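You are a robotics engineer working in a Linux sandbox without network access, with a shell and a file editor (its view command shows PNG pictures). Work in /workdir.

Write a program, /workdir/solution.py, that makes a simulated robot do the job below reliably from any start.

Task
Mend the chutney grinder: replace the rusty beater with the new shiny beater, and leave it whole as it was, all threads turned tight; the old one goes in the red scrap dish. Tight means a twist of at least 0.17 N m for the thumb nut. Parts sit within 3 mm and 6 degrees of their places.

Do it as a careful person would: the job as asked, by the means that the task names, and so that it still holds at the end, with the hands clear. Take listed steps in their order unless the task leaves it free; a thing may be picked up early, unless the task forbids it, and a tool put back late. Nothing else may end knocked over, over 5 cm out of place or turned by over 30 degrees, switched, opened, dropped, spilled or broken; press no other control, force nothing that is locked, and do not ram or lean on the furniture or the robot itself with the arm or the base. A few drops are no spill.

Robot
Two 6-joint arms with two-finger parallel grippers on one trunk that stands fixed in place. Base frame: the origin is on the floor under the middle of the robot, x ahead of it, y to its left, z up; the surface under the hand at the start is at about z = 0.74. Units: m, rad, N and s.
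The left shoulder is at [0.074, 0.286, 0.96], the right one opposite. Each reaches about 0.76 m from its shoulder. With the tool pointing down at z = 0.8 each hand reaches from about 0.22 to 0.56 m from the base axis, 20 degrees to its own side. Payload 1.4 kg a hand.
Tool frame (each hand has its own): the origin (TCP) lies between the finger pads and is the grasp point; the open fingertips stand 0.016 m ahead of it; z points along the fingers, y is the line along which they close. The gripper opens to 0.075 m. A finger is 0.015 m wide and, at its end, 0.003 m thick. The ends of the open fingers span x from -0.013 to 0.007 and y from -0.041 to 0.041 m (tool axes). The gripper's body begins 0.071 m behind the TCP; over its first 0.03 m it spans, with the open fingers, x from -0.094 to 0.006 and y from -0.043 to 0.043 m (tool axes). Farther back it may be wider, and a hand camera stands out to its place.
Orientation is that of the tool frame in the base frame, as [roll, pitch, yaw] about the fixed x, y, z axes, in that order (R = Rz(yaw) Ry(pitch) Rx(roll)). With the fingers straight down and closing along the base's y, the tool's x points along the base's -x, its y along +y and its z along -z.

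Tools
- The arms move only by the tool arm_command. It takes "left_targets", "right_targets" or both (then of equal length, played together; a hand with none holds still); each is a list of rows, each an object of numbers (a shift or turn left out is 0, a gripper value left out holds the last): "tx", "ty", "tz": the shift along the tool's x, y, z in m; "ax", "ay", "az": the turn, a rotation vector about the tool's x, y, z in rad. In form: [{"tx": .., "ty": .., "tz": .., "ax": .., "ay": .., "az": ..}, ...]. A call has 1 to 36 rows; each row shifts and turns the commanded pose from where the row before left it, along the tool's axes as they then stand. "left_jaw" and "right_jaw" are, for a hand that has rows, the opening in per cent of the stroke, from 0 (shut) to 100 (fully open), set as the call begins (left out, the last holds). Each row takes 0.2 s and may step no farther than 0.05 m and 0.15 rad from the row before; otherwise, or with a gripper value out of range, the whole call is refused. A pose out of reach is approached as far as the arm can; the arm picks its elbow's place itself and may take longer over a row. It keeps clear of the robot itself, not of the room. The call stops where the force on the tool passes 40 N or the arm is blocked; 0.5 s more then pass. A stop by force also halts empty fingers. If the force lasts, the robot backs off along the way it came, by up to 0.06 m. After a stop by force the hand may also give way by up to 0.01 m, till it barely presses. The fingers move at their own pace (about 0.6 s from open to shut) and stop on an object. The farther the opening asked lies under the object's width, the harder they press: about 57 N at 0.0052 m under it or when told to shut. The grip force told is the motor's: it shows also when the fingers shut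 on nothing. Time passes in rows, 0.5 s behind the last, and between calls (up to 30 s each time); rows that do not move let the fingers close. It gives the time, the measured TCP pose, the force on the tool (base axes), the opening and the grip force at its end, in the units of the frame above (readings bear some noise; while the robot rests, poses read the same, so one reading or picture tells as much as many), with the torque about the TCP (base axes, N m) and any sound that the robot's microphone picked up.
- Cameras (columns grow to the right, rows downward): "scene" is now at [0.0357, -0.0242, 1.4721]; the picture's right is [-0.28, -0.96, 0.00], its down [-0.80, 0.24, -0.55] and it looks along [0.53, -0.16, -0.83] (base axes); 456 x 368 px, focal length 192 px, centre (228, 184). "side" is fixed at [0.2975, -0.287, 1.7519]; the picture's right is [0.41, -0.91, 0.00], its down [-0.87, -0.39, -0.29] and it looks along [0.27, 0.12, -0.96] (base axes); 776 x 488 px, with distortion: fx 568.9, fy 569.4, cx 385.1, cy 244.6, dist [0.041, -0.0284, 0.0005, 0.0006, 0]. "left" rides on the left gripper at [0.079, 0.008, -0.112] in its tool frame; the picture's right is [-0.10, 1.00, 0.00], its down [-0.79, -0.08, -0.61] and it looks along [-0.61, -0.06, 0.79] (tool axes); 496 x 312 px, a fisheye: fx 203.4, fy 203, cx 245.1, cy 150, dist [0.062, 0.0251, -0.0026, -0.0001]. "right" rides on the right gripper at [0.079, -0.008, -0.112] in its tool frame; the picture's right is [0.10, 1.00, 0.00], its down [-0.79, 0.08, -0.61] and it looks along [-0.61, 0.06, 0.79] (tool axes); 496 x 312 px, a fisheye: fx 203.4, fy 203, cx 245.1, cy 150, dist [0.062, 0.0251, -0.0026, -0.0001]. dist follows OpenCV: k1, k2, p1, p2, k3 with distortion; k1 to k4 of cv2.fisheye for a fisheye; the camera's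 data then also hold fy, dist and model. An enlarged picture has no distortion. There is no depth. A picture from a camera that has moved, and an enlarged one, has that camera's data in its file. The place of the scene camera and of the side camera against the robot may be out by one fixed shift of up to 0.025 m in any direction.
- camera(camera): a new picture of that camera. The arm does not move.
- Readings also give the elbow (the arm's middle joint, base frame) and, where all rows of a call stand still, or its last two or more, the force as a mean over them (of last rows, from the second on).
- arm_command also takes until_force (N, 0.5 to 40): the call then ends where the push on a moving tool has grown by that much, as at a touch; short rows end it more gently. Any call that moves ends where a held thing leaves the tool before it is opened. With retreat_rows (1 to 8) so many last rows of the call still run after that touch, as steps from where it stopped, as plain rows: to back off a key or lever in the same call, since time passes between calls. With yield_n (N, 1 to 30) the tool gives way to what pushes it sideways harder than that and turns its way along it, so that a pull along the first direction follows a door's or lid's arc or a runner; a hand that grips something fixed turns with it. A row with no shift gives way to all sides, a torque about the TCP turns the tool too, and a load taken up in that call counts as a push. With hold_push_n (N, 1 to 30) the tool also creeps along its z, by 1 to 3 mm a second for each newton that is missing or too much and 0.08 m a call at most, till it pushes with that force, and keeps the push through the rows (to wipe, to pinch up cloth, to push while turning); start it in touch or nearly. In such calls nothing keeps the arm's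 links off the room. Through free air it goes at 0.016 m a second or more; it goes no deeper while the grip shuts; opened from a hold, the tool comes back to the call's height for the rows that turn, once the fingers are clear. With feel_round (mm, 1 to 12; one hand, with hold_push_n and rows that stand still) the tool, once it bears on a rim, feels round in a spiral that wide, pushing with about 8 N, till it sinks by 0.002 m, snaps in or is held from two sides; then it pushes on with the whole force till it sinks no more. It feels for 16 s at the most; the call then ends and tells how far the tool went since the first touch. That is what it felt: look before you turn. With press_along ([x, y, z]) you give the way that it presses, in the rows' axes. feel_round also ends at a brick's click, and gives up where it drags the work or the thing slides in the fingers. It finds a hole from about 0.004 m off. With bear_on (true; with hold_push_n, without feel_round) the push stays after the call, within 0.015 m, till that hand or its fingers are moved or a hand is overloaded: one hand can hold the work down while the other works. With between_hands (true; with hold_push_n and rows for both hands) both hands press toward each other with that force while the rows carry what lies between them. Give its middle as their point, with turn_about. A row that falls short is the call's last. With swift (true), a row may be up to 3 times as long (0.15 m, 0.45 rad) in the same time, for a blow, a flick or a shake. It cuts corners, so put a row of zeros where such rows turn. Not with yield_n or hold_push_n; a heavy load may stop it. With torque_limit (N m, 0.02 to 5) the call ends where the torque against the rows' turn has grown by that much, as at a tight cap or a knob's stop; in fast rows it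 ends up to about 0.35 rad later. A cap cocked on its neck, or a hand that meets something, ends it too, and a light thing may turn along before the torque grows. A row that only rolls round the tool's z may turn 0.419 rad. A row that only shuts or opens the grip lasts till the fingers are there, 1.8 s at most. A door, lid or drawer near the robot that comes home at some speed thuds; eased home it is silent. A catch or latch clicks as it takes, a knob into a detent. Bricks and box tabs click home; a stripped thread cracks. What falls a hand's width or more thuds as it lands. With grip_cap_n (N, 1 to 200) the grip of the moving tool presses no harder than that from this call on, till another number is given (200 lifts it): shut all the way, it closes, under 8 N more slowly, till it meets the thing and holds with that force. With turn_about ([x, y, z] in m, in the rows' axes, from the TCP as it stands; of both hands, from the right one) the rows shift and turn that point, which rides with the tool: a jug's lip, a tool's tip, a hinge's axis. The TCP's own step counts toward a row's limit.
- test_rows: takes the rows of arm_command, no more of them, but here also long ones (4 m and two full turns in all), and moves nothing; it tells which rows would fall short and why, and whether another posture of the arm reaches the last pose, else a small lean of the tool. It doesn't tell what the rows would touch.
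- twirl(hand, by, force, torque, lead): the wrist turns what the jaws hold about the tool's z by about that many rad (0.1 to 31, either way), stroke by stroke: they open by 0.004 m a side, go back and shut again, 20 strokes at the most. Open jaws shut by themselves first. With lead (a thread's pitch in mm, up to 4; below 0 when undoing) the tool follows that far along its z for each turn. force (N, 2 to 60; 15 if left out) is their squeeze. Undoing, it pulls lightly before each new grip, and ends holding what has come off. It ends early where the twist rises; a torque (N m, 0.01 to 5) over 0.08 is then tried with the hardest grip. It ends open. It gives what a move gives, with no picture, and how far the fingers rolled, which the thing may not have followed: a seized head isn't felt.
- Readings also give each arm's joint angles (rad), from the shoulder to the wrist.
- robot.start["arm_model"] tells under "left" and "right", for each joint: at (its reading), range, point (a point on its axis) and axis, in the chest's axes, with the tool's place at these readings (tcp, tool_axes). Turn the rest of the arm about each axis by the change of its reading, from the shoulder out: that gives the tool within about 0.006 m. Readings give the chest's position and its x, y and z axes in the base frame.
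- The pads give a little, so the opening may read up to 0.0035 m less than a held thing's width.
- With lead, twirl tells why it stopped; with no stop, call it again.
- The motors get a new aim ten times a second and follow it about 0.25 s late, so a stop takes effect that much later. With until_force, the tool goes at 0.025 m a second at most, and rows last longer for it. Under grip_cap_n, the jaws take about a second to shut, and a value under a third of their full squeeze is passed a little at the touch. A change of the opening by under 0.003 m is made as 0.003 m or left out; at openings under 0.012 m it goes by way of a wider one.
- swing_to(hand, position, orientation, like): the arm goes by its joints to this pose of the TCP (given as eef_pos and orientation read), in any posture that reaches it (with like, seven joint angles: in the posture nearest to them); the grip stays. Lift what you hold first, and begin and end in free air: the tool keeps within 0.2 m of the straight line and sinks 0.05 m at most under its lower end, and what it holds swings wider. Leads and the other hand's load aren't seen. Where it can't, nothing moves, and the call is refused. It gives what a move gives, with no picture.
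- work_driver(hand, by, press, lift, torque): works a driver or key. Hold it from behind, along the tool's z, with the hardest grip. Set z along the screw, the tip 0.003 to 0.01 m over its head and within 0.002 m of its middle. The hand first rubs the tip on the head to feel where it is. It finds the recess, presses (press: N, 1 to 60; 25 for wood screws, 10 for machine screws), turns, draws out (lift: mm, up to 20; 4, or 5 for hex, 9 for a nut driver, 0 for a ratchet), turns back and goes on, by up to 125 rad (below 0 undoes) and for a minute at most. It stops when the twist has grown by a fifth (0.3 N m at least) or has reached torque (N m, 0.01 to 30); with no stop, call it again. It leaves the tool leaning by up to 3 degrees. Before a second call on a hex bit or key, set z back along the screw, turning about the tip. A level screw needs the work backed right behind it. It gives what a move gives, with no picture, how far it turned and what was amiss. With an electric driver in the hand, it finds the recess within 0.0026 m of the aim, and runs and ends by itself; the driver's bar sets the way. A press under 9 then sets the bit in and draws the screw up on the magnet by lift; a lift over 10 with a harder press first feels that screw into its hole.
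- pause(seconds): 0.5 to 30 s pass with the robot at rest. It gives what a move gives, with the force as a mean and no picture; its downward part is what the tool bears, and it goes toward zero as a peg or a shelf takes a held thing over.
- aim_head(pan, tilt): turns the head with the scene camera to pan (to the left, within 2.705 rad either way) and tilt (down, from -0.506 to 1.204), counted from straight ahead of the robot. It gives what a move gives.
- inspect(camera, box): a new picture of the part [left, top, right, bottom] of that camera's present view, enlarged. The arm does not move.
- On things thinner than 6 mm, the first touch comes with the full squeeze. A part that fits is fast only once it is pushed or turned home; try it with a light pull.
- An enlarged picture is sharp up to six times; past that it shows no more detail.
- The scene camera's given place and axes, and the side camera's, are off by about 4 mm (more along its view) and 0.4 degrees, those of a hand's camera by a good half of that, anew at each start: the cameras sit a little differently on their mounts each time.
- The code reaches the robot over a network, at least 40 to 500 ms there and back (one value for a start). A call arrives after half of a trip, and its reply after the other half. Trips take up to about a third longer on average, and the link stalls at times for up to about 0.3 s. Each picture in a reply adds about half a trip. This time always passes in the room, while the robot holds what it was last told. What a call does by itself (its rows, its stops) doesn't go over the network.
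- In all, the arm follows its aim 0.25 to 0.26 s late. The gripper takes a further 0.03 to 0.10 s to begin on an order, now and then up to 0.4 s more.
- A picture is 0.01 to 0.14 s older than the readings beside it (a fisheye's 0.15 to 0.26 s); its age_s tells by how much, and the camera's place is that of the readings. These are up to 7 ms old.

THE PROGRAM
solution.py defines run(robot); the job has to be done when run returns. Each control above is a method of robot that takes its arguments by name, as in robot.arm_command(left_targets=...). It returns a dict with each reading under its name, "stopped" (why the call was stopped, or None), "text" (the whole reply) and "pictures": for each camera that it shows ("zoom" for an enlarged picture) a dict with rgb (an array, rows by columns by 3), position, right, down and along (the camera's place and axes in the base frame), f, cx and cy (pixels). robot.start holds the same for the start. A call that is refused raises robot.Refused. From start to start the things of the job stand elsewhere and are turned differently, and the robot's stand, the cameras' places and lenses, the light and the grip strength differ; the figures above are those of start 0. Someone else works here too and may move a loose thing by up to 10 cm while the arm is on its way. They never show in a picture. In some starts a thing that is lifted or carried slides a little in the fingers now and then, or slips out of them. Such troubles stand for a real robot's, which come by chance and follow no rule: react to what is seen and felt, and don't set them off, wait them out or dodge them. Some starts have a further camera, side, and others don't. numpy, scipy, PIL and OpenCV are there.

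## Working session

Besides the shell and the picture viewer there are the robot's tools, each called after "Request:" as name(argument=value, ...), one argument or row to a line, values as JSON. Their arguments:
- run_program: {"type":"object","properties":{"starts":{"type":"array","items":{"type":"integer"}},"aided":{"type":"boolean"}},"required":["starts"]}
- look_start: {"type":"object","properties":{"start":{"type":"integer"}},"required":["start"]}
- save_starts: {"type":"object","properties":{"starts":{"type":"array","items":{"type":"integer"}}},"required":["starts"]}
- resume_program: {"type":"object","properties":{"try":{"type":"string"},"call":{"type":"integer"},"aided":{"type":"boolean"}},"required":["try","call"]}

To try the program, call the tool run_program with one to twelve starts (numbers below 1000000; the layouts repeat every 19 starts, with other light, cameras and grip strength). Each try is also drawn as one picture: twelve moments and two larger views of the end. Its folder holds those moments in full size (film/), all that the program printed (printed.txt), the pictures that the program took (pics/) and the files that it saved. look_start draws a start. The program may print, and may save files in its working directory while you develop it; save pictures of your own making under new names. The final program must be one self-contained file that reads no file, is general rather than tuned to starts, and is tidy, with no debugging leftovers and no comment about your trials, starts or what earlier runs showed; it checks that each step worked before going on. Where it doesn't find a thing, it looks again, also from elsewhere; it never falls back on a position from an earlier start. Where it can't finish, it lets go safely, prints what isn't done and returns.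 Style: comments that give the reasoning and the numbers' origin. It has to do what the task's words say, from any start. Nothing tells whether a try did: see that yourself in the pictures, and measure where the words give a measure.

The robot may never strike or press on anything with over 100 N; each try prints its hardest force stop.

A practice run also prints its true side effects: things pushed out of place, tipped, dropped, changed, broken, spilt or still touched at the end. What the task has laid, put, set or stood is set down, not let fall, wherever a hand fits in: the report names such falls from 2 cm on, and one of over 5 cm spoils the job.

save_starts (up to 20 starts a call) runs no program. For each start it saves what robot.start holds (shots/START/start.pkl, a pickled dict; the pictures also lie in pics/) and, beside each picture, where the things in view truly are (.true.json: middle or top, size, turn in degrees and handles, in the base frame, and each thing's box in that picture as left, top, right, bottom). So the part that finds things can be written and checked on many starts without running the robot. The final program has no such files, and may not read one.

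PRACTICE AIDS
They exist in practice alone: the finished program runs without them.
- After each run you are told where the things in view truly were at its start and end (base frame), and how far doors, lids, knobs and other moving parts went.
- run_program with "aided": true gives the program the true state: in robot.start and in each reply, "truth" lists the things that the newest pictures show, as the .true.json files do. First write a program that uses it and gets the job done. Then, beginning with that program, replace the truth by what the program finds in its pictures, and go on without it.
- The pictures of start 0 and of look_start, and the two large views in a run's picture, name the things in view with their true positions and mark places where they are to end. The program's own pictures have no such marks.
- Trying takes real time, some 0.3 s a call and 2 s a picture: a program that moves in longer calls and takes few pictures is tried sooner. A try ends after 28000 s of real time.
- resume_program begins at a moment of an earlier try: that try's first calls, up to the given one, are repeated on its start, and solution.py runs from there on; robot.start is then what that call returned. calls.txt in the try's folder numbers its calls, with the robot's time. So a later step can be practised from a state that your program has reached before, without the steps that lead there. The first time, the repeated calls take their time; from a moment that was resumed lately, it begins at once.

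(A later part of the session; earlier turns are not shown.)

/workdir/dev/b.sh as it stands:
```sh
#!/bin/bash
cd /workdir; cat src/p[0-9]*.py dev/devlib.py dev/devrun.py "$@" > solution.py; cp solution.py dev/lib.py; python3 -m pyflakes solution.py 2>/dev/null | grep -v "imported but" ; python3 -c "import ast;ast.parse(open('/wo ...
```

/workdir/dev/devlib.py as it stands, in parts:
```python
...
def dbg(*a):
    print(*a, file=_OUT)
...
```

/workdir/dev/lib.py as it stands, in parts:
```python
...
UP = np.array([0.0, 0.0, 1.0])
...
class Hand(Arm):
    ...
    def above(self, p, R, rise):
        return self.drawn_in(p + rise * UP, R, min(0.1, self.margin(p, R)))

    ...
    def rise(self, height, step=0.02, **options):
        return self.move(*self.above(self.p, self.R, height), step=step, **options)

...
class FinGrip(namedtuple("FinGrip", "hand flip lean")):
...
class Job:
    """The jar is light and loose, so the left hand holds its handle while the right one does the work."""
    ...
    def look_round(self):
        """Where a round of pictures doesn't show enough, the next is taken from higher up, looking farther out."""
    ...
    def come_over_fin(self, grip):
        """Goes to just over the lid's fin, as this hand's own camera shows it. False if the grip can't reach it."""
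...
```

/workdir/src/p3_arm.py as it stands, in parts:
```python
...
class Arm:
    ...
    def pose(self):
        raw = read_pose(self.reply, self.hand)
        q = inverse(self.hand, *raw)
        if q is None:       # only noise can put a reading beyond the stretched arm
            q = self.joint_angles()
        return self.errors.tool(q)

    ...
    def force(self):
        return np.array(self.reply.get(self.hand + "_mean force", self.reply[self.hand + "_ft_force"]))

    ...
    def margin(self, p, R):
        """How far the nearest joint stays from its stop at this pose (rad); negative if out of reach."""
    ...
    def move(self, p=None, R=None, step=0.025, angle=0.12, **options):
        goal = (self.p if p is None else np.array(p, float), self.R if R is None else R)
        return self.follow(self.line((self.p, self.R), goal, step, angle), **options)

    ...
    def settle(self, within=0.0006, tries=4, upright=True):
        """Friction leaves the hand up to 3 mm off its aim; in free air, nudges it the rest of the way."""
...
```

```bash
cd /workdir && cat src/p7_moves.py src/p8_job.py | tail -n +421; cat src/p9_run.py dev/e31.py src/head.txt
```

```text
    def nut_pose(self, yaw):
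        return grasp_pose(self.bench.nut.at.p + self.bench.nut.grip * UP, yaw, 0.0)

    def grasp_nut(self, yaw):
        nut = self.bench.nut
        self.grasp_on_stud(nut, lambda: Plan(0, *self.nut_pose(yaw), (nut.at.p, nut.width)))

    def nut_is_free(self):
        """Pulls at the nut. In free air the motors read 4 N at most; on its thread it lifts the jar."""
        hand, p = self.right, self.right.p
        for _ in range(4):
            hand.move(hand.p + 0.004 * UP, rest=2)
            if hand.force[2] < -6.5:
                hand.move(p, step=0.005)
                return False
        self.undone, self.bench.nut.in_jar = NUT_TURNS, False
        return True

    def unscrew_nut(self):
        hand, nut, (first, last) = self.right, self.bench.nut, self.free_yaws
        self.grasp_nut(first)
        for stroke in range(1, 25):
            self.undone += (last - first) / (2 * np.pi)
            nut.at.p[2] += PITCH * (last - first) / (2 * np.pi)
            hand.move(*self.nut_pose(last), angle=0.14)
            if self.undone > NUT_TURNS - 1.5 and self.nut_is_free():
                return
            self.regrip_nut(first, look=stroke % 4 == 0)
        raise Failed("the thumb nut doesn't come off")

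    def regrip_nut(self, yaw, look):
        hand, nut = self.right, self.bench.nut
        hand.held = None
        hand.move(*self.nut_pose(yaw), angle=0.14, jaw=nut.width + 0.014, wait=2)
        if look:
            hand.reset()
            if hand.sight(nut, 0.005):
                hand.move(*self.nut_pose(yaw))
        if abs(hand.grip(0) - nut.width) > 0.002:
            hand.grip(nut.width + 0.014)
            hand.rise(0.04)
            return self.grasp_nut(yaw)
        p, R = hand.pose()
        hand.held, hand.hold = nut, Sighting((nut.at.p - p) @ R * [1, 0, 1], R.T)

    def into_dish(self):
        """Plans to set the held beater in the dish. Leaning further for reach lets one blade touch first."""
        hand, dish, plans = self.right, self.bench.dish.at, []
        outline, azimuth = hand.held.outline, hand.azimuth(dish.p)
        for roll, lean, short in product(np.arange(-6, 7) * 0.1, np.arange(0.2, 1.11, 0.05), (0, 0.005, 0.01, 0.015)):
            R = down(azimuth + roll, lean) @ hand.hold.R
            rise = -(outline @ R[2]).min()
            p = dish.p - short * heading(azimuth) + (FLOOR + rise) * UP
            if np.abs((p + outline @ R.T - dish.p) @ dish.R)[:, :2].max() < 0.043:
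                plans.append(Plan(25 * rise + 10 * short, *hand.pose_for(p, R), rise))
        return hand.best_of(plans, hand.held.width + 0.016)

    def scrap_old_beater(self):
        hand, bench, old, dish = self.right, self.bench, self.bench.old, self.bench.dish
        for _ in range(4):
            if bench.scrapped:
                return
            self.pick_anyhow(old)
            if not (hand.overlook(dish.at.p, dish.radius) and hand.sight(dish, 0.03)):
                hand.find(dish)
            hand.set_down(self.into_dish, dish)
            if not hand.sight(old, 0.03):
                self.recover(old)
        raise Failed("the rusty beater doesn't stay in the dish")

    # ------------------------------------------------------------ putting together

    def take_to_fit(self, part):
        """Takes the part with the hand at the lean that it needs in the jar, if need be by way of the tray."""
        hand = self.right
        if part.in_jar:
            return self.take_out(part)
        for _ in range(2):
            if hand.grasp(part, lambda: hand.plan_grasp(part, (part.lean,), dearest=0)):
                return hand.rise(0.02, step=0.007)
            self.put_on_tray(part)
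        raise Failed(f"there is no way to take hold of the {part.name}")

    def take_anew(self, part):
        """For a part that has slid too far in the fingers."""
        self.right.set_down(self.on_tray, self.bench.tray)
        self.take_to_fit(part)

    def seated(self, yaw):
        """The hand's pose with the held part in its place. A round part is turned so that the hand
        stands at the yaw; the beater is turned to it itself, or half a turn on."""
        hand, part = self.right, self.right.held
        to_hand = yaw_of(hand.hold.R.T)
        if isinstance(part, Beater):
            yaw += np.pi * (abs(wrap(yaw + to_hand - np.mean(self.free_yaws))) > np.pi / 2)
        else:
            yaw -= to_hand
        return hand.pose_for(self.bench.stud.at.p + self.seat(part) * UP, rot_z(yaw))

    def offer(self, part, under, yaws):
        """Brings the held part to 5 mm over the stud's tip, having looked at both. False if the part
        sits so badly in the fingers that the hand has no room to seat it at these yaws."""
        hand = self.right
        tip = (STUD_HEIGHT - self.seat(part)) * UP
        p, R = self.seated(yaws[0])
        hand.travel(p + tip + 0.035 * UP + R @ (0, 0.018, 0), R)       # from here the part doesn't hide the stud
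        if not hand.sight(under, 0.008) and not hand.view(under, 0.015):
            raise Failed(f"the {under.name} is not in its place")
        if not hand.check_hold():
            return False
        poses = [self.seated(yaw) for yaw in yaws]
        dbg("NOTE room", min(hand.margin(*pose) for pose in poses), hand.clearance(poses, hand.width + 0.016, touching=True))  # DEV
        if min(hand.margin(*pose) for pose in poses) < 0 or hand.clearance(poses, hand.width + 0.016) < -0.002:
            return False
        p, R = poses[0]
        hand.move(p + tip + 0.025 * UP, R)
        hand.move(p + tip + 0.006 * UP, R, step=0.008, rest=1)
        hand.settle(0.0007, upright=False)
        return True

    def fit(self, part, under, yaw):
        """Slides the beater or the collar down the stud."""
        hand, stud = self.right, self.bench.stud
        self.take_to_fit(part)
        for tries in range(6):
            if not self.offer(part, under, [yaw]):
                self.take_anew(part)
                continue
            (p, R), tip = self.seated(yaw), stud.at.p[2] + STUD_HEIGHT
            part.in_jar = True
            hand.move(hand.p - 0.015 * UP, step=0.003, rest=2)
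            if hand.held_at().p[2] < tip - 0.004 and hand.move(p - 0.002 * UP, R, step=0.005, rest=2):
                if hand.pose()[0][2] < p[2] + 0.003:
                    hand.let_go(in_jar=True)
                    part.at.p = stud.at.p + self.seat(part) * UP
                    hand.rise(tip + 0.03 - hand.p[2])
                    return
            self.lift_off_stud()
            if tries % 2:
                self.take_anew(part)
        raise Failed(f"the {part.name} doesn't go onto the stud")

    def fit_new_beater(self):
        """The low blades lie along the handle, as the old ones did; the nut will drag them back by a degree."""
        self.look_at_handle()
        self.fit(self.bench.new, self.bench.stud, self.bench.jar.at.yaw + 0.02)

    def fit_collar(self):
        self.fit(self.bench.collar, self.bench.new, np.mean(self.free_yaws) + 0.5)

    def start_nut(self):
        """Sets the nut on the stud and turns it till the thread holds it."""
        hand, bench, nut, (last, first) = self.right, self.bench, self.bench.nut, self.free_yaws
        self.take_to_fit(nut)
        yaws = np.linspace(first, last, 20)
        for tries in range(6):
            if not self.offer(nut, bench.collar, yaws):
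                self.take_anew(nut)
                continue
            # Aiming 3 mm under the thread's start presses the nut on with some 10 N, so that it bites.
            poses = [(p - 0.003 * UP, R) for p, R in map(self.seated, yaws)]
            hand.move(*poses[0], step=0.003, rest=1)
            hand.follow(poses[1:])
            nut.put(at_height(bench.stud.at.p, hand.held_at().p[2]), np.eye(3), in_jar=True)
            hand.move(at_height(hand.p, hand.pose()[0][2]))
            if not self.nut_is_free():
                return
            if tries % 2:
                self.take_anew(nut)
        raise Failed("the thumb nut doesn't take the thread")

    def screw_on_nut(self):
        hand, nut, (last, first) = self.right, self.bench.nut, self.free_yaws
        self.start_nut()
        for stroke in range(25):
            self.regrip_nut(first, look=stroke % 4 == 0)
            self.undone -= (first - last) / (2 * np.pi)
            nut.at.p[2] -= PITCH * (first - last) / (2 * np.pi)
            if not hand.move(*self.nut_pose(last), angle=0.14, torque_limit=0.15):
                if nut.at.p[2] < self.bench.stud.at.p[2] + BEATER_HEIGHT + COLLAR_HEIGHT + 0.003:
                    self.undone = 0.0
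                    return
        raise Failed("the thumb nut doesn't come down on the collar")

    def tighten_nut(self):
        """Turns on in small steps to twice the 0.17 N m asked, for the wrist's friction blurs the reading."""
        hand, (last, first) = self.right, self.free_yaws
        if not hand.held:
            self.grasp_nut(first)
        hand.held = None
        hand.move(*self.nut_pose(first), angle=0.14, jaw=self.bench.nut.width + 0.014, wait=2)
        friction = []
        for i in range(1, 5):
            hand.move(*self.nut_pose(first - 0.05 * i), rest=3)
            friction.append(hand.torque[2])
        friction, most = max(friction), 0
        self.regrip_nut(first - 0.2, look=False)
        for yaw in np.arange(first - 0.2, last, -0.04):
            hand.move(*self.nut_pose(yaw), rest=2)
            most = max(most, hand.torque[2] - friction)
            if most > 0.35:
                break
        dbg("twist", most, friction)  # DEV
        hand.let_go(in_jar=True)
        hand.rise(0.04)
        if not hand.sight(self.bench.nut, 0.005):
            hand.find(self.bench.nut)
        if most < 0.2:
            raise Failed("the thumb nut doesn't get tight")

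    def shut_lid(self):
        hand, lid, jar = self.right, self.bench.lid, self.bench.jar
        self.look_at_handle()
        self.take_to_fit(lid)
        R = rot_z(jar.at.yaw)       # the tab goes over the handle
        # The plug finds its way in over some 6 mm each way; this is the middle of that patch, in the jar's axes.
        aim = np.array([0.0015, 0.001, -0.001])
        for _ in range(7):
            if self.press_lid_home(jar.at.p + LID_SEAT * UP + R @ aim, R):
                hand.move(at_height(hand.p, hand.pose()[0][2]))
                hand.let_go(in_jar=True)
                hand.rise(0.045)
                jar.reshape(CLOSED_JAR, CLOSED_JAR_POSTS)
                if not hand.sight(jar):
                    hand.find(jar)
                return
            # The torque tells on which side the plug stands on the rim; the next aim lies away from there.
            bearing = np.arctan2(hand.torque[0], -hand.torque[1])
            dbg("NOTE lid stuck", aim, np.degrees(wrap(bearing - jar.at.yaw)), hand.force, hand.torque)  # DEV
            aim = np.clip(aim - 0.0025 * heading(bearing - jar.at.yaw), -0.006, 0.006)
            hand.rise(0.03, step=0.005)
        raise Failed("the lid doesn't snap shut")

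    def press_lid_home(self, seat, R):
        """The lid's plug fits closely and cocks if set straight, so one edge goes in first. True if it snaps."""
        hand, side = self.right, R[:, 1]        # the edge nearest to the arm, so that the tilt adds to its reach

        def tilted(tilt, short, up):
            edge, tip = seat + 0.056 * side, turn(np.cross(UP, side) * tilt)
            return hand.pose_for(edge + tip @ (seat - edge) - short * side + up * UP, tip @ R)

        hand.travel(*tilted(0.12, 0.006, 0.025))
        hand.check_hold()
        hand.move(*tilted(0.12, 0.006, 0.02))
        hand.settle(0.001)
        hand.move(*tilted(0.12, 0.006, 0.003), step=0.005)
        hand.move(*tilted(0.12, -0.002, 0.003), step=0.003, rest=2)
        hand.follow([tilted(tilt, -0.002, 0.0006 + 0.02 * tilt) for tilt in np.linspace(0.11, 0, 12)], rest=2)
        # The arm gives about 1 mm to 2 N, and the lid snaps at some 10 N. On the rim, the plug stands 5 mm high.
        for depth in np.arange(1, 6) * 0.003:
            on_rim = depth > 0.006 and hand.held_at().p[2] > seat[2] + 0.0045
            if "snap" in hand.heard or on_rim or not hand.move(*tilted(0, -0.001, -depth), step=0.002, rest=2):
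                break
            dbg("   lid", depth, hand.held_at().p[2] - seat[2], hand.force, hand.heard)  # DEV
        return "snap" in hand.heard

    def put_jar_back(self):
        self.release_jar()
        self.slide_jar(self.home.p, self.home.yaw)
        for hand in (self.left, self.right):
            hand.park()


def run(robot):
    job = Job(robot)
    steps = job.steps()
    for done, (_, step) in enumerate(steps):
        try:
            job.attempt(step)
        except (Failed, robot.Refused, np.linalg.LinAlgError) as trouble:
            job.let_go_safely()
            print(f"Stopped because {trouble}. Not done: {'; '.join(what for what, _ in steps[done:])}.")
            return
    print("The grinder has its new beater and is shut again; the rusty beater lies in the scrap dish.")



# (step, share of the carry at which the fingers are opened)
PLANS = {
 0: [(5, 0.15), (8, 0.4)], 1: [(5, 0.25), (9, 0.95)], 2: [(6, 0.15), (10, 0.95)], 3: [(6, 0.25), (8, 0.95)],
 4: [(7, 0.1), (10, 0.85)], 5: [(7, 0.2), (9, 0.85)], 6: [(5, 0.6), (10, 0.5)], 7: [(4, 0.3), (9, 0.5)],
 8: [(7, 0.7), (12, 0.5)], 9: [(10, 0.9)], 10: [(1, 0.5), (6, 0.6)], 11: [(9, 0.9), (10, 1.0)]}
_ARMED = []
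def _which(robot):
    return min(range(19), key=lambda n: np.abs(np.array(pickle.load(open('/workdir/shots/%d/start.pkl' % n, 'rb'))['right_eef_pos']) - robot.start['right_eef_pos']).sum())
def before_step(job, i):
    if not hasattr(job, 'drops'):
        job.drops = dict(PLANS[_which(job.right.robot) % 12]); dbg('NOTE plan', job.drops)
    _ARMED[:] = [job.drops[i]] if i in job.drops else []
_follow = Hand.follow
def _dropping(self, poses, **o):
    if _ARMED and self.held and not self.held.in_jar and flat_distance(self.p, poses[-1][0]) > 0.05:
        share = _ARMED.pop(); d = np.array([flat_distance(p, self.p) for p, _ in poses])
        n = int(np.argmax(d >= share * d[-1] - 1e-6)) + 1
        _follow(self, poses[:max(n - 1, 1)])
        dbg('NOTE DROP', self.held.name, share, self.p, self.bench.holder and flat_distance(self.p, self.bench.stud.at.p))
        held, self.held = self.held, None
        _follow(self, poses[n - 1:n + 3], jaw=self.width + 0.012, rest=2)
        self.held = held
        self.grip(0)
        dbg('NOTE still held?', self.width)
    return _follow(self, poses, **o)
Hand.follow = _dropping
"""Mends the chutney grinder: the rusty beater comes out, the shiny one goes in.

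Inside the jar a stud carries the beater, a collar and a thumb nut, all under a snap-on lid.

1. Each hand photographs the bench from a dozen poses. That shows how far the true hand is from
   the motors' readings, and where the jar, the tray, the scrap dish and the shiny beater are.
2. The jar is slid to where both arms reach it, and the left hand holds it by the handle.
3. The right hand lays lid, nut and collar on the tray, puts the rusty beater in the dish, and
   builds the grinder up again round the shiny one.
4. The jar is slid back to where it stood.

Things are found by fitting their known edges to the hand cameras' pictures. Each is looked at
again from just above before it is taken, and again in the fingers before it is set anywhere.
Units are metres, radians and newtons; p is a place and R a matrix of axes, both in the base frame.
"""
```

```bash
cd /workdir && grep -n -i -B12 -A12 "pop" runs/053_start6/out.txt | cut -c1-260 | head -70; cat dev/devrun.py; cat /tmp/t7.txt
```

```text
92-  . r t130.9 n3 {'jaw': 43.73} [ 0.4871 -0.2774  0.7698] e [ 2.4 -0.2  0.7] [-0.   0.2 -0.2] F [-0.6  0.1  1.3] T [-0.03  0.   -0.04] w 0.0327 g 0.1 
93-  . r t132.1 n3  [ 0.4873 -0.2767  0.807 ] e [ 2.6  0.4 -2. ] [-0.1  0.2 -0.2] F [ 0.8  0.  -2.7] T [ 0.   -0.06 -0.04] w 0.0327 g 0.1 
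94-STEP 2 bring the jar between the hands t132.1 cpu 44
95-jar move right False 3.141592653589793 0.25 [ 0.3978 -0.0275  0.    ] -1.2612799609896004 -> [ 0.41 -0.09  0.  ] -3.961897402027128
96-  . r t133.3 n1 {'swing': 1} [ 0.485  -0.2775  0.808 ] e [ 0.3 -0.4 -1.1] [-0.1  0.2 -0.2] F [ 4.5  0.1 -1.1] T [0.   0.05 0.02] w 0.0327 g 0.0 
97-  . r t138.4 n22 {'jaw': 53.33} [ 0.3984 -0.0305  0.9288] e [-0.  -1.3  0.8] [ 0.2 -0.2 -0.2] F [-4.5 -3.1 -1.4] T [-0.05 -0.03 -0.04] w 0.0399 g 0.0 
98-  view 29 r
99-S r v29 jar [ 0.3986 -0.0283  0.7415] y-67 t0.5 fit [0.72, 0.72, 0.72, 0.72, 0.64, 0.6, 0.58, 0.54, 0.47, 0.46, 0.45, 0.46, 0.41] dguess [ 0.8 -0.8  1.5] dtrue [-3.3 -3.2  2. ] y5 t0
100-  . r t141.8 n1  [ 0.3987 -0.0316  0.9108] e [-0.6 -1.6  2.8] [-0.1  0.  -0.2] F [-0.8 -0.2  1.4] T [-0.05  0.02 -0.06] w 0.0399 g 0.0 
101-  . r t143.4 n5  [ 0.3994 -0.0311  0.8842] e [ 0.1 -1.   1.1] [-0.1  0.  -0.2] F [-0.2 -0.7  0.5] T [-0.05 -0.01 -0.01] w 0.0399 g 0.0 
102-  . r t144.4 n2  [ 0.3988 -0.0308  0.8825] e [-0.5 -0.7 -0.5] [-0.2  0.1 -0.1] F [1.4 0.3 1.1] T [-0.06  0.05 -0.05] w 0.0399 g 0.1 
103-  . r t145.5 n2  [ 0.4001 -0.0299  0.8833] e [0.8 0.2 0.2] [-0.  -0.1 -0.2] F [-5.3 -2.2 -1. ] T [-0.01 -0.01 -0.03] w 0.0399 g 0.0 
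104:  . r t146.9 n3 {'jaw': 0.0} [ 0.3996 -0.0292  0.8832] e [0.3 0.9 0.1] [-0.1 -0.1 -0.3] F [-1.7 -1.4 -0. ] T [-0.04  0.02  0.  ] w 0.0132 g 56.1 ['heard: pop']
105-  . r t154.7 n36  [ 0.4183 -0.0827  0.8877] e [9.6 5.9 4.6] [ 1.  -2.5  5.1] F [-0.4 -0.4  2.4] T [-0.18  0.1   0.11] w 0.0132 g 55.6 
106-  . r t155.9 n3  [ 0.4188 -0.085   0.8876] e [10.1  3.6  4.5] [ 0.8 -2.6  0.8] F [ 0.2 -0.5  4.2] T [-0.21  0.1   0.11] w 0.0132 g 56.6 
107-  . r t156.9 n2  [ 0.4152 -0.0861  0.8863] e [6.5 2.5 3.2] [ 1.  -2.6  0.5] F [4.5 2.2 5.4] T [-0.1   0.18  0.09] w 0.0132 g 56.2 
108-  . r t158.0 n2  [ 0.4155 -0.0871  0.8865] e [6.7 1.5 3.5] [ 1.  -2.8  0.3] F [6.2 3.7 6.1] T [-0.16  0.17  0.05] w 0.0132 g 56.6 
109-  . r t159.4 n3 {'jaw': 53.33} [ 0.4074 -0.0917  0.8833] e [-1.3 -3.   0.2] [ 0.2 -1.   0.1] F [-0.8 -0.2  0.6] T [-0.01 -0.07 -0.02] w 0.0403 g 0.1 
110-  . r t160.6 n3  [ 0.4043 -0.094   0.925 ] e [-4.4 -5.4 -3. ] [-0.3 -0.1 -0.1] F [-0.5  0.6 -2.2] T [-0.02 -0.08 -0.01] w 0.0403 g 0.0 
111-  . r t161.4 n1  [ 0.4044 -0.094   0.9251] e [-4.3 -5.4 -2.9] [-0.3 -0.1 -0.1] F [ 0.5  0.6 -1.5] T [-0.02 -0.07 -0.01] w 0.0403 g 0.1 
112-  view 30 r
113-S r v30 jar [ 0.4216 -0.0861  0.7429] y134 t0.1 fit [0.7, 0.7, 0.7, 0.69, 0.66, 0.61, 0.59, 0.47, 0.44, 0.42, 0.42, 0.4, 0.4] dguess [4.8 2.4 2.9] dtrue [-2.6 -2.2  3.4] y82 t0
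114-STEP 3 hold the jar t161.4 cpu 50
115-  . r t165.1 n1 {'swing': 1} [ 0.4093 -0.0889  0.9287] e [ 0.6 -0.3  0.6] [-0.1 -0.3  0.1] F [-4.1 -2.5 -1.3] T [ 0.   -0.02  0.01] w 0.0403 g 0.0 
116-  . r t168.7 n15  [ 0.2721 -0.3108  0.9995] e [ 2.1 -0.8 -0.5] [-0.4 -0.3 -0.6] F [ 2.  -0.3  0.5] T [-0.06 -0.02 -0.03] w 0.0403 g 0.1 
NAMES = {'jar': 'chutney jar', 'tray': 'brass tray', 'lid': 'chutney jar lid', 'collar': 'sealing collar'}
def true_foot(name, T):
    t = T.get(NAMES.get(name, name)) or T.get('red ' + name)
    if t is None: return None
    if 'centre' not in t: return at_height(t['top'], 0.74), t['yaw'], 0
    y = np.radians(t['yaw']); off = {'jar': 0.023, 'lid': 0.017}.get(name, 0)
    return np.array(t['centre']) - off * heading(y) - t['size'][2] / 2 * UP, t['yaw'], t['tilt']
def log_sighting(hand, thing, view, S, guess=None):
    T = view.truth if view is not None else TRUTH
    s = S[0] if S else None; t = true_foot(thing.name, T); guess = guess or thing.at
    if view is not None:
        pickle.dump(dict(name=thing.name, shape=[k for k, v in globals().items() if v is (thing.loose_shape if hand.held is thing else thing.shape)][0], S=[x.__dict__ for x in S], guess=guess and guess.__dict__, true=t), open('views/%03d.s' % view.num, 'wb'))
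    if s is None: dbg('S', thing.name, 'none'); return
    dbg('S', hand.hand[0], 'v%s' % getattr(view, 'num', '-'), thing.name + ('*' if hand.held is thing else ''), s.p, 'y%.0f t%.1f' % tuple(np.degrees([s.yaw, s.tilt])), 'fit', [round(float(x.fit), 2) for x in S],
        'dguess', '' if guess is None else ((s.p - guess.p) * 1000).round(1), 'dtrue', '' if t is None else '%s y%.0f t%d' % (((s.p - t[0]) * 1000).round(1), np.degrees(wrap(s.yaw - np.radians(t[1]), np.pi)), t[2]))
def save_state(job, i):
    class P(pickle.Pickler):
        def persistent_id(self, o):
            if o is job.right.robot: return 'robot'
            if isinstance(o, Shape): return [k for k, v in globals().items() if v is o][0]
            if isinstance(o, type) and o.__name__ in globals() and globals()[o.__name__] is o and o.__module__ == Job.__module__: return o.__name__
    for v in getattr(job, 'views', []): v.fields = {}
    t = max(job.left.reply['t'], job.right.reply['t'])
    with open('state_%02d.pkl' % i, 'wb') as f: P(f).dump((t, i, job))
def load_state(robot, f):
    class U(pickle.Unpickler):
        def persistent_load(self, k): return robot if k == 'robot' else globals()[k]
    return U(open(f, 'rb')).load()
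def run(robot):
    import traceback
    first = 0
    if robot.start['t'] > 1:
        f = open('/workdir/dev/resume.txt').read().strip(); t, first, job = load_state(robot, f); dbg('resumed', f, t, robot.start['t'])
    else:
        job = Job(robot)
    stop = int(open('/workdir/dev/stop.txt').read()) if os.path.exists('/workdir/dev/stop.txt') else 99
    for i, (what, step) in enumerate(job.steps()):
        if i < first: continue
        if i >= stop: return
        if i: save_state(job, i)
        dbg('STEP', i, what, 't%.1f' % max(job.left.reply['t'], job.right.reply['t']), 'cpu %.0f' % time.process_time())
        try: globals().get("before_step", lambda *a: 0)(job, i); job.attempt(step)
        except Exception:
            dbg('ERROR', traceback.format_exc()); print('failed at', what, traceback.format_exc()[-300:]); job.let_go_safely(); return
    dbg('DONE'); print('done')
ok1  d0 thumb nut there=1 d=[-2. -5.  0.] tilt 148/149 fit 0.75 cpu 8
ok1  d1 collar there=1 d=[ 0. -5.  2.] tilt 1/0 fit 0.84 cpu 5
```

```bash
cd /workdir && cat > dev/e32.py <<'E'

def run(robot):
    job = Job(robot); job.look_round(); jar = job.bench.jar; rng = np.random.default_rng(int(abs(robot.start['right_eef_pos'][1]) * 1e4))
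    for trial in range(26):
        grips = [FinGrip(*how) for how in product((job.right, job.left), (0, np.pi), (0.0, 0.25, -0.25, 0.5))]
        grip = max(grips, key=lambda g: min(g.margin(jar.at.p, jar.at.yaw), g.margin(jar.at.p, jar.at.yaw, 0.045), 0.2) - 0.05 * abs(g.lean - 0.25) + 0.05 * (g.hand is job.right))
        hand = grip.hand
        try:
            if not job.come_over_fin(grip): continue
        except Failed as e:
            dbg('NOTE', e); break
        off = rng.choice([-1, 1]) * rng.choice([0.004, 0.008]); dyaw = rng.choice([-0.15, 0, 0.15]); slow = trial % 2
        p, R = grip.pose(jar.at.p, jar.at.yaw + dyaw); p = p + off * R[:, 1]
        hand.move(*hand.above(p, R, 0.025)); hand.move(p, R, step=0.008, rest=1); hand.settle(0.001, tries=2)
        heard = []
        if slow:
            hand.grip(0, grip_cap_n=6); heard.append(hand.heard); w1 = hand.width; hand.grip(0, grip_cap_n=200)
        else:
            w1 = 0; hand.grip(0)
        heard.append(hand.heard); cure = []
        if 'pop' in ''.join(heard) and 'snap' not in ''.join(heard):
            for k in range(6):
                hand.move(hand.p - 0.003 * UP, rest=2); cure.append((hand.heard, hand.force.round(0).tolist()))
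                if 'snap' in hand.heard: break
            hand.move(p, R)
        dbg('NOTE trial', trial, hand.hand, 'slow' if slow else 'fast', 'off', off, 'dyaw', dyaw, 'lean', grip.lean, 'w', w1, hand.width, heard, cure, hand.force.round(0))
        hand.grip(0.04); hand.rise(0.045)
    print('done')
E
dev/b.sh dev/e32.py; cat /tmp/t7.txt | wc -l
```

```text
10
```

Request:
run_program(
  starts=[6,1,3,8],
  aided=true,
)

```text
start 6: the program ran to its end; ended at 576 s after 345 calls; force stops 0; side effects: none; picture: runs/054_start6/film.png
truly, at the start (base frame, m): chutney jar middle [0.409, -0.047, 0.795], turned -72.0 degrees; shiny beater middle [0.629, -0.151, 0.749], turned -149.0 degrees; thumb nut middle [0.402, -0.025, 0.827], turned -72.0 degrees; chutney jar lid middle [0.407, -0.041, 0.864], turned -72.0 degrees; rusty beater middle [0.402, -0.025, 0.799], turned -72.0 degrees; scrap dish top [0.712, -0.321, 0.744], turned 12.0 degrees; pressing disc middle [0.378, 0.362, 0.769], turned -90.0 degrees; pierced cup middle [0.473, 0.362, 0.773], turned -90.0 degrees; filter lid middle [0.373, 0.262, 0.753], turned -90.0 degrees; red gift box right inner wall middle [0.443, 0.568, 0.741], turned to 0.0 degrees (shut 90.0, open 0.0); filter pot middle [0.473, 0.257, 0.775], turned -90.0 degrees; red gift box right wall top middle [0.443, 0.605, 0.741], turned to 0.0 degrees (shut 90.0, open 0.0); red gift box right front ear middle [0.354, 0.655, 0.741], turned to -0.0 degrees (shut 90.0, open 0.0); brass tray middle [0.448, -0.333, 0.748], turned -90.0 degrees; red gift box right outer wall middle [0.443, 0.642, 0.741], turned to -0.0 degrees (shut 90.0, open 0.0); red gift box right back ear middle [0.532, 0.655, 0.741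], turned to 0.0 degrees (shut 90.0, open 0.0)
truly, at the end (base frame, m): chutney jar middle [0.433, -0.026, 0.795], turned -3.0 degrees; shiny beater middle [0.629, -0.151, 0.749], turned -149.0 degrees; sealing collar middle [0.409, -0.025, 0.813], turned -3.0 degrees; thumb nut middle [0.409, -0.025, 0.827], turned -3.0 degrees; chutney jar lid middle [0.426, -0.027, 0.864], turned -6.0 degrees; rusty beater middle [0.409, -0.025, 0.799], turned -3.0 degrees; scrap dish top [0.712, -0.321, 0.744], turned 12.0 degrees; pressing disc middle [0.378, 0.362, 0.769], turned -90.0 degrees; filter lid middle [0.373, 0.262, 0.753], turned -90.0 degrees; pierced cup middle [0.473, 0.362, 0.773], turned -90.0 degrees; filter pot middle [0.473, 0.257, 0.775], turned -90.0 degrees; brass tray middle [0.448, -0.333, 0.748], turned -90.0 degrees; leaflet middle [0.817, 0.013, 0.889], turned -82.0 degrees; red gift box right inner wall middle [0.443, 0.568, 0.741], turned to 0.0 degrees (shut 90.0, open 0.0); red gift box right wall top middle [0.443, 0.605, 0.741], turned to 0.0 degrees (shut 90.0, open 0.0); red gift box right front ear middle [0.354, 0.655, 0.741], turned to -0.0 degrees (shut 90.0, open 0.0)
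truly, parts that move: red gift box right inner wall turns from 90 (shut) to 0 (open) degrees: 0 at the start, 0 to 0 on the way, 0 at the end; red gift box right wall top turns from 90 (shut) to 0 (open) degrees: 0 at the start, 0 to 0 on the way, 0 at the end; red gift box right front ear turns from 90 (shut) to 0 (open) degrees: -0 at the start, -0 to -0 on the way, -0 at the end; red gift box right outer wall turns from 90 (shut) to 0 (open) degrees: -0 at the start, -0 to -0 on the way, -0 at the end; red gift box right back ear turns from 90 (shut) to 0 (open) degrees: 0 at the start, 0 to 0 on the way, 0 at the end
done

start 1: the program ran to its end; ended at 548 s after 325 calls; force stops 0; side effects: none; picture: runs/054_start1/film.png
truly, at the start (base frame, m): chutney jar middle [0.365, -0.115, 0.795], turned -127.0 degrees; shiny beater middle [0.643, -0.143, 0.749], turned 112.0 degrees; sealing collar middle [0.379, -0.097, 0.813], turned -127.0 degrees; thumb nut middle [0.379, -0.097, 0.827], turned -127.0 degrees; chutney jar lid middle [0.369, -0.11, 0.864], turned -127.0 degrees; rusty beater middle [0.379, -0.097, 0.799], turned -127.0 degrees; scrap dish top [0.798, -0.351, 0.744], turned -158.0 degrees; filter lid middle [0.373, 0.212, 0.753], turned -90.0 degrees; brass tray middle [0.448, -0.383, 0.748], turned -90.0 degrees; filter pot middle [0.473, 0.207, 0.775], turned -90.0 degrees; pressing disc middle [0.378, 0.312, 0.769], turned -90.0 degrees; pierced cup middle [0.473, 0.312, 0.773], turned -90.0 degrees
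truly, at the end (base frame, m): chutney jar middle [0.359, -0.099, 0.795], turned -79.0 degrees; shiny beater middle [0.643, -0.143, 0.749], turned 112.0 degrees; sealing collar middle [0.355, -0.077, 0.813], turned -79.0 degrees; thumb nut middle [0.355, -0.077, 0.827], turned -79.0 degrees; chutney jar lid middle [0.358, -0.093, 0.864], turned -79.0 degrees; rusty beater middle [0.355, -0.077, 0.799], turned -79.0 degrees; scrap dish top [0.798, -0.351, 0.744], turned -158.0 degrees; pressing disc middle [0.378, 0.312, 0.769], turned -90.0 degrees; filter lid middle [0.373, 0.212, 0.753], turned -90.0 degrees; pierced cup middle [0.473, 0.312, 0.773], turned -90.0 degrees; filter pot middle [0.473, 0.207, 0.775], turned -90.0 degrees; brass tray middle [0.448, -0.383, 0.748], turned -90.0 degrees; red gift box right inner wall middle [0.443, 0.518, 0.741], turned to 0.0 degrees (shut 90.0, open 0.0); red gift box right wall top middle [0.443, 0.555, 0.741], turned to 0.0 degrees (shut 90.0, open 0.0); red gift box right front ear middle [0.354, 0.605, 0.741], turned to -0.0 degrees (shut 90.0, open 0.0); red gift box right outer wall middle [0.443, 0.592, 0.741], turned to -0.0 degrees (shut 90.0, open 0.0)
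truly, parts that move: red gift box right inner wall turns from 90 (shut) to 0 (open) degrees: 0 at the start, 0 to 0 on the way, 0 at the end; red gift box right wall top turns from 90 (shut) to 0 (open) degrees: 0 at the start, 0 to 0 on the way, 0 at the end; red gift box right front ear turns from 90 (shut) to 0 (open) degrees: -0 at the start, -0 to -0 on the way, -0 at the end; red gift box right outer wall turns from 90 (shut) to 0 (open) degrees: -0 at the start, -0 to -0 on the way, -0 at the end
done

start 3: the program crashed; ended at 282 s after 154 calls; force stops 0; side effects: none; picture: runs/054_start3/film.png
truly, at the start (base frame, m): chutney jar middle [0.502, 0.072, 0.795], turned -72.0 degrees; shiny beater middle [0.59, -0.095, 0.749], turned -92.0 degrees; thumb nut middle [0.495, 0.094, 0.827], turned -72.0 degrees; chutney jar lid middle [0.5, 0.078, 0.864], turned -72.0 degrees; rusty beater middle [0.495, 0.094, 0.799], turned -72.0 degrees; scrap dish top [0.733, -0.332, 0.744], turned 17.0 degrees; pressing disc middle [0.378, 0.362, 0.769], turned -90.0 degrees; pierced cup middle [0.473, 0.362, 0.773], turned -90.0 degrees; red gift box right front ear middle [0.354, 0.655, 0.741], turned to -0.0 degrees (shut 90.0, open 0.0); red gift box right inner wall middle [0.443, 0.568, 0.741], turned to 0.0 degrees (shut 90.0, open 0.0); brass tray middle [0.448, -0.333, 0.748], turned -90.0 degrees; filter lid middle [0.373, 0.262, 0.753], turned -90.0 degrees; red gift box right wall top middle [0.443, 0.605, 0.741], turned to 0.0 degrees (shut 90.0, open 0.0); red gift box right outer wall middle [0.443, 0.642, 0.741], turned to -0.0 degrees (shut 90.0, open 0.0); filter pot middle [0.473, 0.257, 0.775], turned -90.0 degrees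; red gift box front wall middle [0.353, 0.765, 0.741], turned to 0.0 degrees (shut 90.0, open 0.0)
truly, at the end (base frame, m): chutney jar middle [0.489, 0.066, 0.795], turned -111.0 degrees; shiny beater middle [0.59, -0.095, 0.749], turned -92.0 degrees; sealing collar middle [0.497, 0.087, 0.813], turned -111.0 degrees; thumb nut middle [0.497, 0.087, 0.827], turned -111.0 degrees; chutney jar lid middle [0.493, 0.071, 0.864], turned -104.0 degrees; rusty beater middle [0.497, 0.087, 0.799], turned -111.0 degrees; scrap dish top [0.733, -0.332, 0.744], turned 17.0 degrees; filter pot middle [0.473, 0.257, 0.775], turned -90.0 degrees; filter lid middle [0.373, 0.262, 0.753], turned -90.0 degrees; pierced cup middle [0.473, 0.362, 0.773], turned -90.0 degrees; brass tray middle [0.448, -0.333, 0.748], turned -90.0 degrees; pressing disc middle [0.378, 0.362, 0.769], turned -90.0 degrees; napkin middle [0.682, 0.313, 0.758], its own corners [[0.601, 0.354, 0.741], [0.656, 0.26, 0.741], [0.808, 0.276, 0.741], [0.658, 0.364, 0.747]], 20% lying open; leaflet middle [0.82, 0.023, 0.889], turned -95.0 degrees
truly, parts that move: red gift box right front ear turns from 90 (shut) to 0 (open) degrees: -0 at the start, -0 to -0 on the way, -0 at the end; red gift box right inner wall turns from 90 (shut) to 0 (open) degrees: 0 at the start, 0 to 0 on the way, 0 at the end; red gift box right wall top turns from 90 (shut) to 0 (open) degrees: 0 at the start, 0 to 0 on the way, 0 at the end; red gift box right outer wall turns from 90 (shut) to 0 (open) degrees: -0 at the start, -0 to -0 on the way, -0 at the end; red gift box front wall turns from 90 (shut) to 0 (open) degrees: 0 at the start, 0 to 0 on the way, 0 at the end
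Traceback (most recent call last):
  File "solution.py", line 2385, in run
    hand.move(*hand.above(p, R, 0.025)); hand.move(p, R, step=0.008, rest=1); hand.settle(0.001, tries=2)
    ~~~~~~~~~^^^^^^^^^^^^^^^^^^^^^^^^^^
  File "solution.py", line 528, in move
    return self.follow(self.line((self.p, self.R), goal, step, angle), **options)
           ~~~~~~~~~~~^^^^^^^^^^^^^^^^^^^^^^^^^^^^^^^^^^^^^^^^^^^^^^^^^^^^^^^^^^^
  File "solution.py", line 522, in follow
    path = [self._joints(*pose) for pose in poses]
            ~~~~~~~~~~~~^^^^^^^
  File "solution.py", line 504, in _joints
    raise Failed(f"the {self.hand} hand can't reach {np.round(p, 3)}")
<run_path>.Failed: the left hand can't reach [0.488 0.095 0.915]

start 8: the program ran to its end; ended at 587 s after 334 calls; force stops 0; side effects: none; picture: runs/054_start8/film.png
truly, at the start (base frame, m): chutney jar middle [0.377, -0.038, 0.795], turned -83.0 degrees; shiny beater middle [0.583, -0.154, 0.749], turned -32.0 degrees; sealing collar middle [0.374, -0.015, 0.813], turned -83.0 degrees; thumb nut middle [0.374, -0.015, 0.827], turned -83.0 degrees; chutney jar lid middle [0.376, -0.032, 0.864], turned -83.0 degrees; rusty beater middle [0.374, -0.015, 0.799], turned -83.0 degrees; scrap dish top [0.643, -0.34, 0.744], turned 139.0 degrees; brass tray middle [0.398, -0.333, 0.748], turned -90.0 degrees; filter lid middle [0.323, 0.262, 0.753], turned -90.0 degrees; filter pot middle [0.423, 0.257, 0.775], turned -90.0 degrees; pressing disc middle [0.328, 0.362, 0.769], turned -90.0 degrees; pierced cup middle [0.423, 0.362, 0.773], turned -90.0 degrees; red scrap dish middle [0.643, -0.34, 0.751], turned 139.0 degrees
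truly, at the end (base frame, m): chutney jar middle [0.358, -0.014, 0.795], turned -162.0 degrees; shiny beater middle [0.583, -0.154, 0.749], turned -32.0 degrees; sealing collar middle [0.38, -0.007, 0.813], turned -162.0 degrees; thumb nut middle [0.38, -0.007, 0.827], turned -162.0 degrees; chutney jar lid middle [0.364, -0.012, 0.864], turned -162.0 degrees; rusty beater middle [0.38, -0.007, 0.799], turned -162.0 degrees; scrap dish top [0.643, -0.34, 0.744], turned 139.0 degrees; pressing disc middle [0.328, 0.362, 0.769], turned -90.0 degrees; filter lid middle [0.323, 0.262, 0.753], turned -90.0 degrees; pierced cup middle [0.423, 0.362, 0.773], turned -90.0 degrees; filter pot middle [0.423, 0.257, 0.775], turned -90.0 degrees; brass tray middle [0.398, -0.333, 0.748], turned -90.0 degrees; leaflet middle [0.764, -0.018, 0.889], turned -83.0 degrees; red gift box right inner wall middle [0.393, 0.568, 0.741], turned to 0.0 degrees (shut 90.0, open 0.0); red gift box right wall top middle [0.393, 0.605, 0.741], turned to 0.0 degrees (shut 90.0, open 0.0); red gift box right front ear middle [0.304, 0.655, 0.741], turned to -0.0 degrees (shut 90.0, open 0.0)
truly, parts that move: red gift box right inner wall turns from 90 (shut) to 0 (open) degrees: 0 at the start, 0 to 0 on the way, 0 at the end; red gift box right wall top turns from 90 (shut) to 0 (open) degrees: 0 at the start, 0 to 0 on the way, 0 at the end; red gift box right front ear turns from 90 (shut) to 0 (open) degrees: -0 at the start, -0 to -0 on the way, -0 at the end
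done
```

```bash
cd /workdir && for s in 6 1 3 8; do echo == $s; grep "NOTE" runs/054_start$s/out.txt | cut -c12-220; done; sort /tmp/t7.txt | cut -c1-4 | uniq -c; grep -v "^ok" /tmp/t7.txt
```

```text
== 6
0 right fast off -0.004 dyaw 0.15 lean 0.25 w 0 0.0132 [''] [] [-2. -3.  0.]
1 right slow off 0.004 dyaw 0.15 lean 0.25 w 0.0162 0.0132 ['', 'heard: pop'] [('heard: snap', [2.0, 2.0, 6.0])] [-1.  0.  0.]
2 right fast off 0.008 dyaw 0.15 lean -0.25 w 0 0.0132 [''] [] [-0. -1.  1.]
3 left slow off 0.004 dyaw -0.15 lean 0.25 w 0.0145 0.0132 ['', ''] [] [-3.  2. -0.]
4 right fast off 0.008 dyaw 0.0 lean 0.5 w 0 0.0132 [''] [] [-4. -5.  0.]
5 left slow off -0.004 dyaw 0.0 lean 0.25 w 0.0142 0.0132 ['', ''] [] [-5.  5. -0.]
6 left fast off -0.008 dyaw 0.0 lean 0.25 w 0 0.0132 [''] [] [-3.  3. -0.]
7 right slow off -0.004 dyaw 0.0 lean -0.25 w 0.0139 0.0132 ['', ''] [] [3. 4. 3.]
8 right fast off -0.004 dyaw 0.15 lean 0.5 w 0 0.0132 [''] [] [-0.  1.  1.]
9 right slow off -0.008 dyaw 0.0 lean 0.5 w 0.0142 0.0132 ['', ''] [] [1. 2. 1.]
10 right fast off -0.004 dyaw -0.15 lean 0.25 w 0 0.0132 [''] [] [-3. -3. -0.]
11 right slow off -0.004 dyaw 0.15 lean 0.25 w 0.0165 0.0132 ['', ''] [] [0. 0. 1.]
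12 right fast off -0.008 dyaw 0.15 lean 0.25 w 0 0.0132 [''] [] [-4. -2.  1.]
13 right slow off 0.008 dyaw 0.0 lean 0.25 w 0.0145 0.0132 ['', ''] [] [-2. -3.  0.]
14 right fast off -0.004 dyaw -0.15 lean 0.25 w 0 0.0132 [''] [] [1. 1. 2.]
15 right slow off 0.004 dyaw 0.15 lean 0.25 w 0.0139 0.0132 ['', ''] [] [ 1.  1. -0.]
16 right fast off -0.004 dyaw 0.15 lean 0.25 w 0 0.0132 [''] [] [-4. -2.  0.]
17 right slow off -0.004 dyaw 0.0 lean 0.25 w 0.0139 0.0132 ['', ''] [] [-3. -3.  0.]
18 right fast off -0.004 dyaw -0.15 lean 0.25 w 0 0.0132 [''] [] [-2. -2. -0.]
19 right slow off -0.008 dyaw -0.15 lean 0.25 w 0.0142 0.0132 ['', ''] [] [-4. -3. -0.]
20 right fast off 0.008 dyaw -0.15 lean 0.25 w 0 0.0132 [''] [] [1. 0. 1.]
21 right slow off 0.004 dyaw -0.15 lean 0.25 w 0.0142 0.0132 ['', ''] [] [1. 0. 3.]
22 right fast off -0.004 dyaw 0.15 lean 0.25 w 0 0.0132 [''] [] [-0.  0.  2.]
23 right slow off 0.008 dyaw -0.15 lean 0.25 w 0.0139 0.0132 ['', ''] [] [4. 3. 3.]
24 right fast off -0.008 dyaw -0.15 lean 0.25 w 0 0.0132 [''] [] [-2. -1.  1.]
25 right slow off 0.004 dyaw -0.15 lean 0.25 w 0.0145 0.0132 ['', ''] [] [1. 0. 2.]
== 1
0 right fast off 0.008 dyaw 0.15 lean 0.25 w 0 0.0132 [''] [] [ 0. -0.  2.]
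1 right slow off -0.008 dyaw 0.0 lean 0.25 w 0.014 0.0134 ['', ''] [] [-4. -2. -0.]
2 right fast off -0.004 dyaw 0.15 lean 0.25 w 0 0.0132 [''] [] [-4. -2. -0.]
3 right slow off 0.008 dyaw 0.0 lean 0.25 w 0.0154 0.0132 ['', ''] [] [-1. -2.  0.]
4 right fast off 0.004 dyaw 0.0 lean 0.25 w 0 0.0132 [''] [] [-2. -2. -0.]
5 right slow off 0.008 dyaw 0.15 lean 0.25 w 0.0143 0.0134 ['', ''] [] [2. 2. 2.]
6 right fast off -0.008 dyaw -0.15 lean 0.25 w 0 0.0132 [''] [] [-1. -0.  1.]
7 right slow off 0.008 dyaw 0.0 lean 0.25 w 0.014 0.0132 ['', ''] [] [3. 1. 1.]
8 right fast off -0.008 dyaw 0.0 lean 0.25 w 0 0.0132 [''] [] [-5. -2.  0.]
9 right slow off 0.008 dyaw 0.0 lean 0.25 w 0.014 0.0132 ['', ''] [] [ 1. -1.  1.]
10 right fast off 0.008 dyaw -0.15 lean 0.25 w 0 0.0132 [''] [] [-2. -2.  1.]
11 right slow off 0.008 dyaw 0.15 lean 0.25 w 0.0143 0.0132 ['', ''] [] [3. 2. 4.]
12 right fast off -0.004 dyaw 0.0 lean 0.25 w 0 0.0132 [''] [] [ 1. -0.  2.]
13 right slow off -0.004 dyaw 0.0 lean 0.25 w 0.0137 0.0132 ['', ''] [] [2. 2. 1.]
14 right fast off -0.004 dyaw -0.15 lean 0.25 w 0 0.0132 [''] [] [0. 0. 2.]
15 right slow off -0.004 dyaw 0.15 lean 0.25 w 0.0168 0.0132 ['', ''] [] [-1. -0.  1.]
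16 right fast off 0.004 dyaw 0.0 lean 0.25 w 0 0.0132 [''] [] [1. 0. 1.]
17 right slow off 0.008 dyaw 0.15 lean 0.25 w 0.0143 0.0134 ['', ''] [] [-1. -1.  1.]
18 right fast off -0.008 dyaw 0.0 lean 0.25 w 0 0.0132 [''] [] [-3. -1.  0.]
19 right slow off 0.004 dyaw 0.0 lean 0.25 w 0.014 0.0132 ['', ''] [] [5. 3. 3.]
20 right fast off 0.004 dyaw 0.15 lean 0.25 w 0 0.0132 [''] [] [0. 0. 1.]
21 right slow off -0.008 dyaw 0.15 lean 0.25 w 0.0148 0.0134 ['', ''] [] [-3. -1.  1.]
22 right fast off 0.008 dyaw -0.15 lean 0.25 w 0 0.0132 ['heard: pop'] [('heard: snap', [4.0, 2.0, 10.0])] [-2. -2.  0.]
23 right slow off -0.008 dyaw 0.15 lean 0.25 w 0.0165 0.0132 ['', ''] [] [1. 0. 1.]
24 right fast off -0.004 dyaw 0.15 lean 0.25 w 0 0.0132 [''] [] [-1. -1.  1.]
25 right slow off 0.008 dyaw 0.15 lean 0.25 w 0.0143 0.0132 ['', ''] [] [ 1. -0.  0.]
== 3
0 left fast off -0.008 dyaw -0.15 lean 0.5 w 0 0.0133 [''] [] [-3.  2. -0.]
1 left slow off 0.004 dyaw 0.0 lean 0.5 w 0.0136 0.0133 ['', ''] [] [-7.  2.  0.]
2 left fast off -0.008 dyaw -0.15 lean 0.5 w 0 0.0129 [''] [] [-2.  1.  1.]
3 left slow off -0.004 dyaw 0.0 lean 0.5 w 0.0136 0.0129 ['', ''] [] [ 5. -1.  2.]
4 left fast off 0.008 dyaw -0.15 lean 0.5 w 0 0.0129 [''] [] [ 1. -1.  0.]
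5 left slow off -0.004 dyaw 0.0 lean 0.5 w 0.0136 0.0129 ['', ''] [] [ 3. -0.  2.]
6 left fast off 0.004 dyaw 0.15 lean 0.5 w 0 0.0129 [''] [] [-6.  1. -0.]
7 left slow off -0.004 dyaw -0.15 lean 0.5 w 0.0136 0.0129 ['', ''] [] [-2.  1.  0.]
8 left fast off -0.004 dyaw -0.15 lean 0.5 w 0 0.0129 ['heard: pop'] [('heard: snap', [7.0, -2.0, 6.0])] [ 3. -2.  1.]
== 8
0 right fast off 0.004 dyaw -0.15 lean 0.25 w 0 0.0129 [''] [] [-1. -2.  1.]
1 right slow off -0.008 dyaw 0.15 lean 0.25 w 0.0163 0.0131 ['', 'heard: pop'] [('', [1.0, 1.0, 9.0]), ('', [0.0, 0.0, 12.0]), ('', [0.0, -0.0, 15.0]), ('heard: snap', [-0.0, -0.0, 19.0])] [-6. -6.  1.]
2 right fast off 0.004 dyaw -0.15 lean 0.25 w 0 0.0129 [''] [] [-0. -1.  2.]
3 right slow off -0.008 dyaw 0.15 lean 0.25 w 0.0163 0.0131 ['', ''] [] [-0. -1.  0.]
4 right fast off 0.008 dyaw -0.15 lean 0.25 w 0 0.0131 [''] [] [-0. -1.  0.]
5 right slow off -0.008 dyaw -0.15 lean 0.25 w 0.0145 0.0134 ['', ''] [] [2. 2. 3.]
6 right fast off 0.008 dyaw -0.15 lean 0.25 w 0 0.0131 [''] [] [-1. -1.  1.]
7 right slow off -0.008 dyaw 0.15 lean 0.25 w 0.0167 0.0131 ['', ''] [] [-2. -2.  1.]
8 right fast off 0.004 dyaw -0.15 lean 0.25 w 0 0.0129 [''] [] [-1. -1.  1.]
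9 right slow off 0.008 dyaw 0.15 lean 0.25 w 0.016 0.0131 ['', ''] [] [-2. -2.  1.]
10 right fast off 0.004 dyaw -0.15 lean 0.25 w 0 0.0131 [''] [] [-1. -1.  2.]
11 right slow off -0.008 dyaw -0.15 lean 0.25 w 0.0146 0.0133 ['', ''] [] [-1.  1.  0.]
12 right fast off 0.008 dyaw -0.15 lean 0.25 w 0 0.0131 [''] [] [2. 1. 2.]
13 right slow off 0.004 dyaw 0.15 lean 0.25 w 0.0162 0.0131 ['', ''] [] [ 1. -1.  1.]
14 right fast off -0.004 dyaw 0.0 lean 0.25 w 0 0.0131 [''] [] [ 0. -0.  2.]
15 right slow off -0.008 dyaw 0.15 lean 0.25 w 0.0162 0.0131 ['', ''] [] [-1. -1.  1.]
16 right fast off 0.008 dyaw -0.15 lean 0.25 w 0 0.0129 [''] [] [-2. -2. -0.]
17 right slow off -0.004 dyaw -0.15 lean 0.25 w 0.0143 0.0131 ['', ''] [] [-3. -2.  1.]
18 right fast off -0.008 dyaw 0.15 lean 0.25 w 0 0.0131 [''] [] [-2. -1.  1.]
19 right slow off 0.008 dyaw -0.15 lean 0.25 w 0.0168 0.0131 ['', ''] [] [ 0. -0.  2.]
20 right fast off 0.008 dyaw -0.15 lean 0.25 w 0 0.0131 [''] [] [-1. -2.  1.]
21 right slow off -0.004 dyaw -0.15 lean 0.25 w 0.016 0.0131 ['', ''] [] [-1. -1.  1.]
22 right fast off 0.004 dyaw -0.15 lean 0.25 w 0 0.0133 [''] [] [-3. -3.  0.]
23 right slow off -0.008 dyaw 0.0 lean 0.25 w 0.0139 0.0133 ['', ''] [] [-2. -0.  0.]
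24 right fast off -0.008 dyaw -0.15 lean 0.25 w 0 0.0133 [''] [] [-3. -3.  0.]
25 right slow off 0.004 dyaw -0.15 lean 0.25 w 0.0163 0.0131 ['', ''] [] [2. 2. 1.]
      2 BAD 
      1 FALS
      3 MISS
     75 ok0 
     65 ok1 
MISS 53.5:77 collar there=1 none cpu 5
BAD  53.10:70 collar there=0 d=[-68. -65.  17.] tilt 41/0 fit 0.49 cpu 5
BAD  53.10:78 collar there=0 d=[-67. -67.  19.] tilt 13/0 fit 0.49 cpu 5
FALSE 53.2:45 collar fit 0.58 [ 0.417 -0.264  0.764]
MISS d13 rusty beater there=1 none cpu 53
MISS d37 rusty beater there=1 none cpu 52
```

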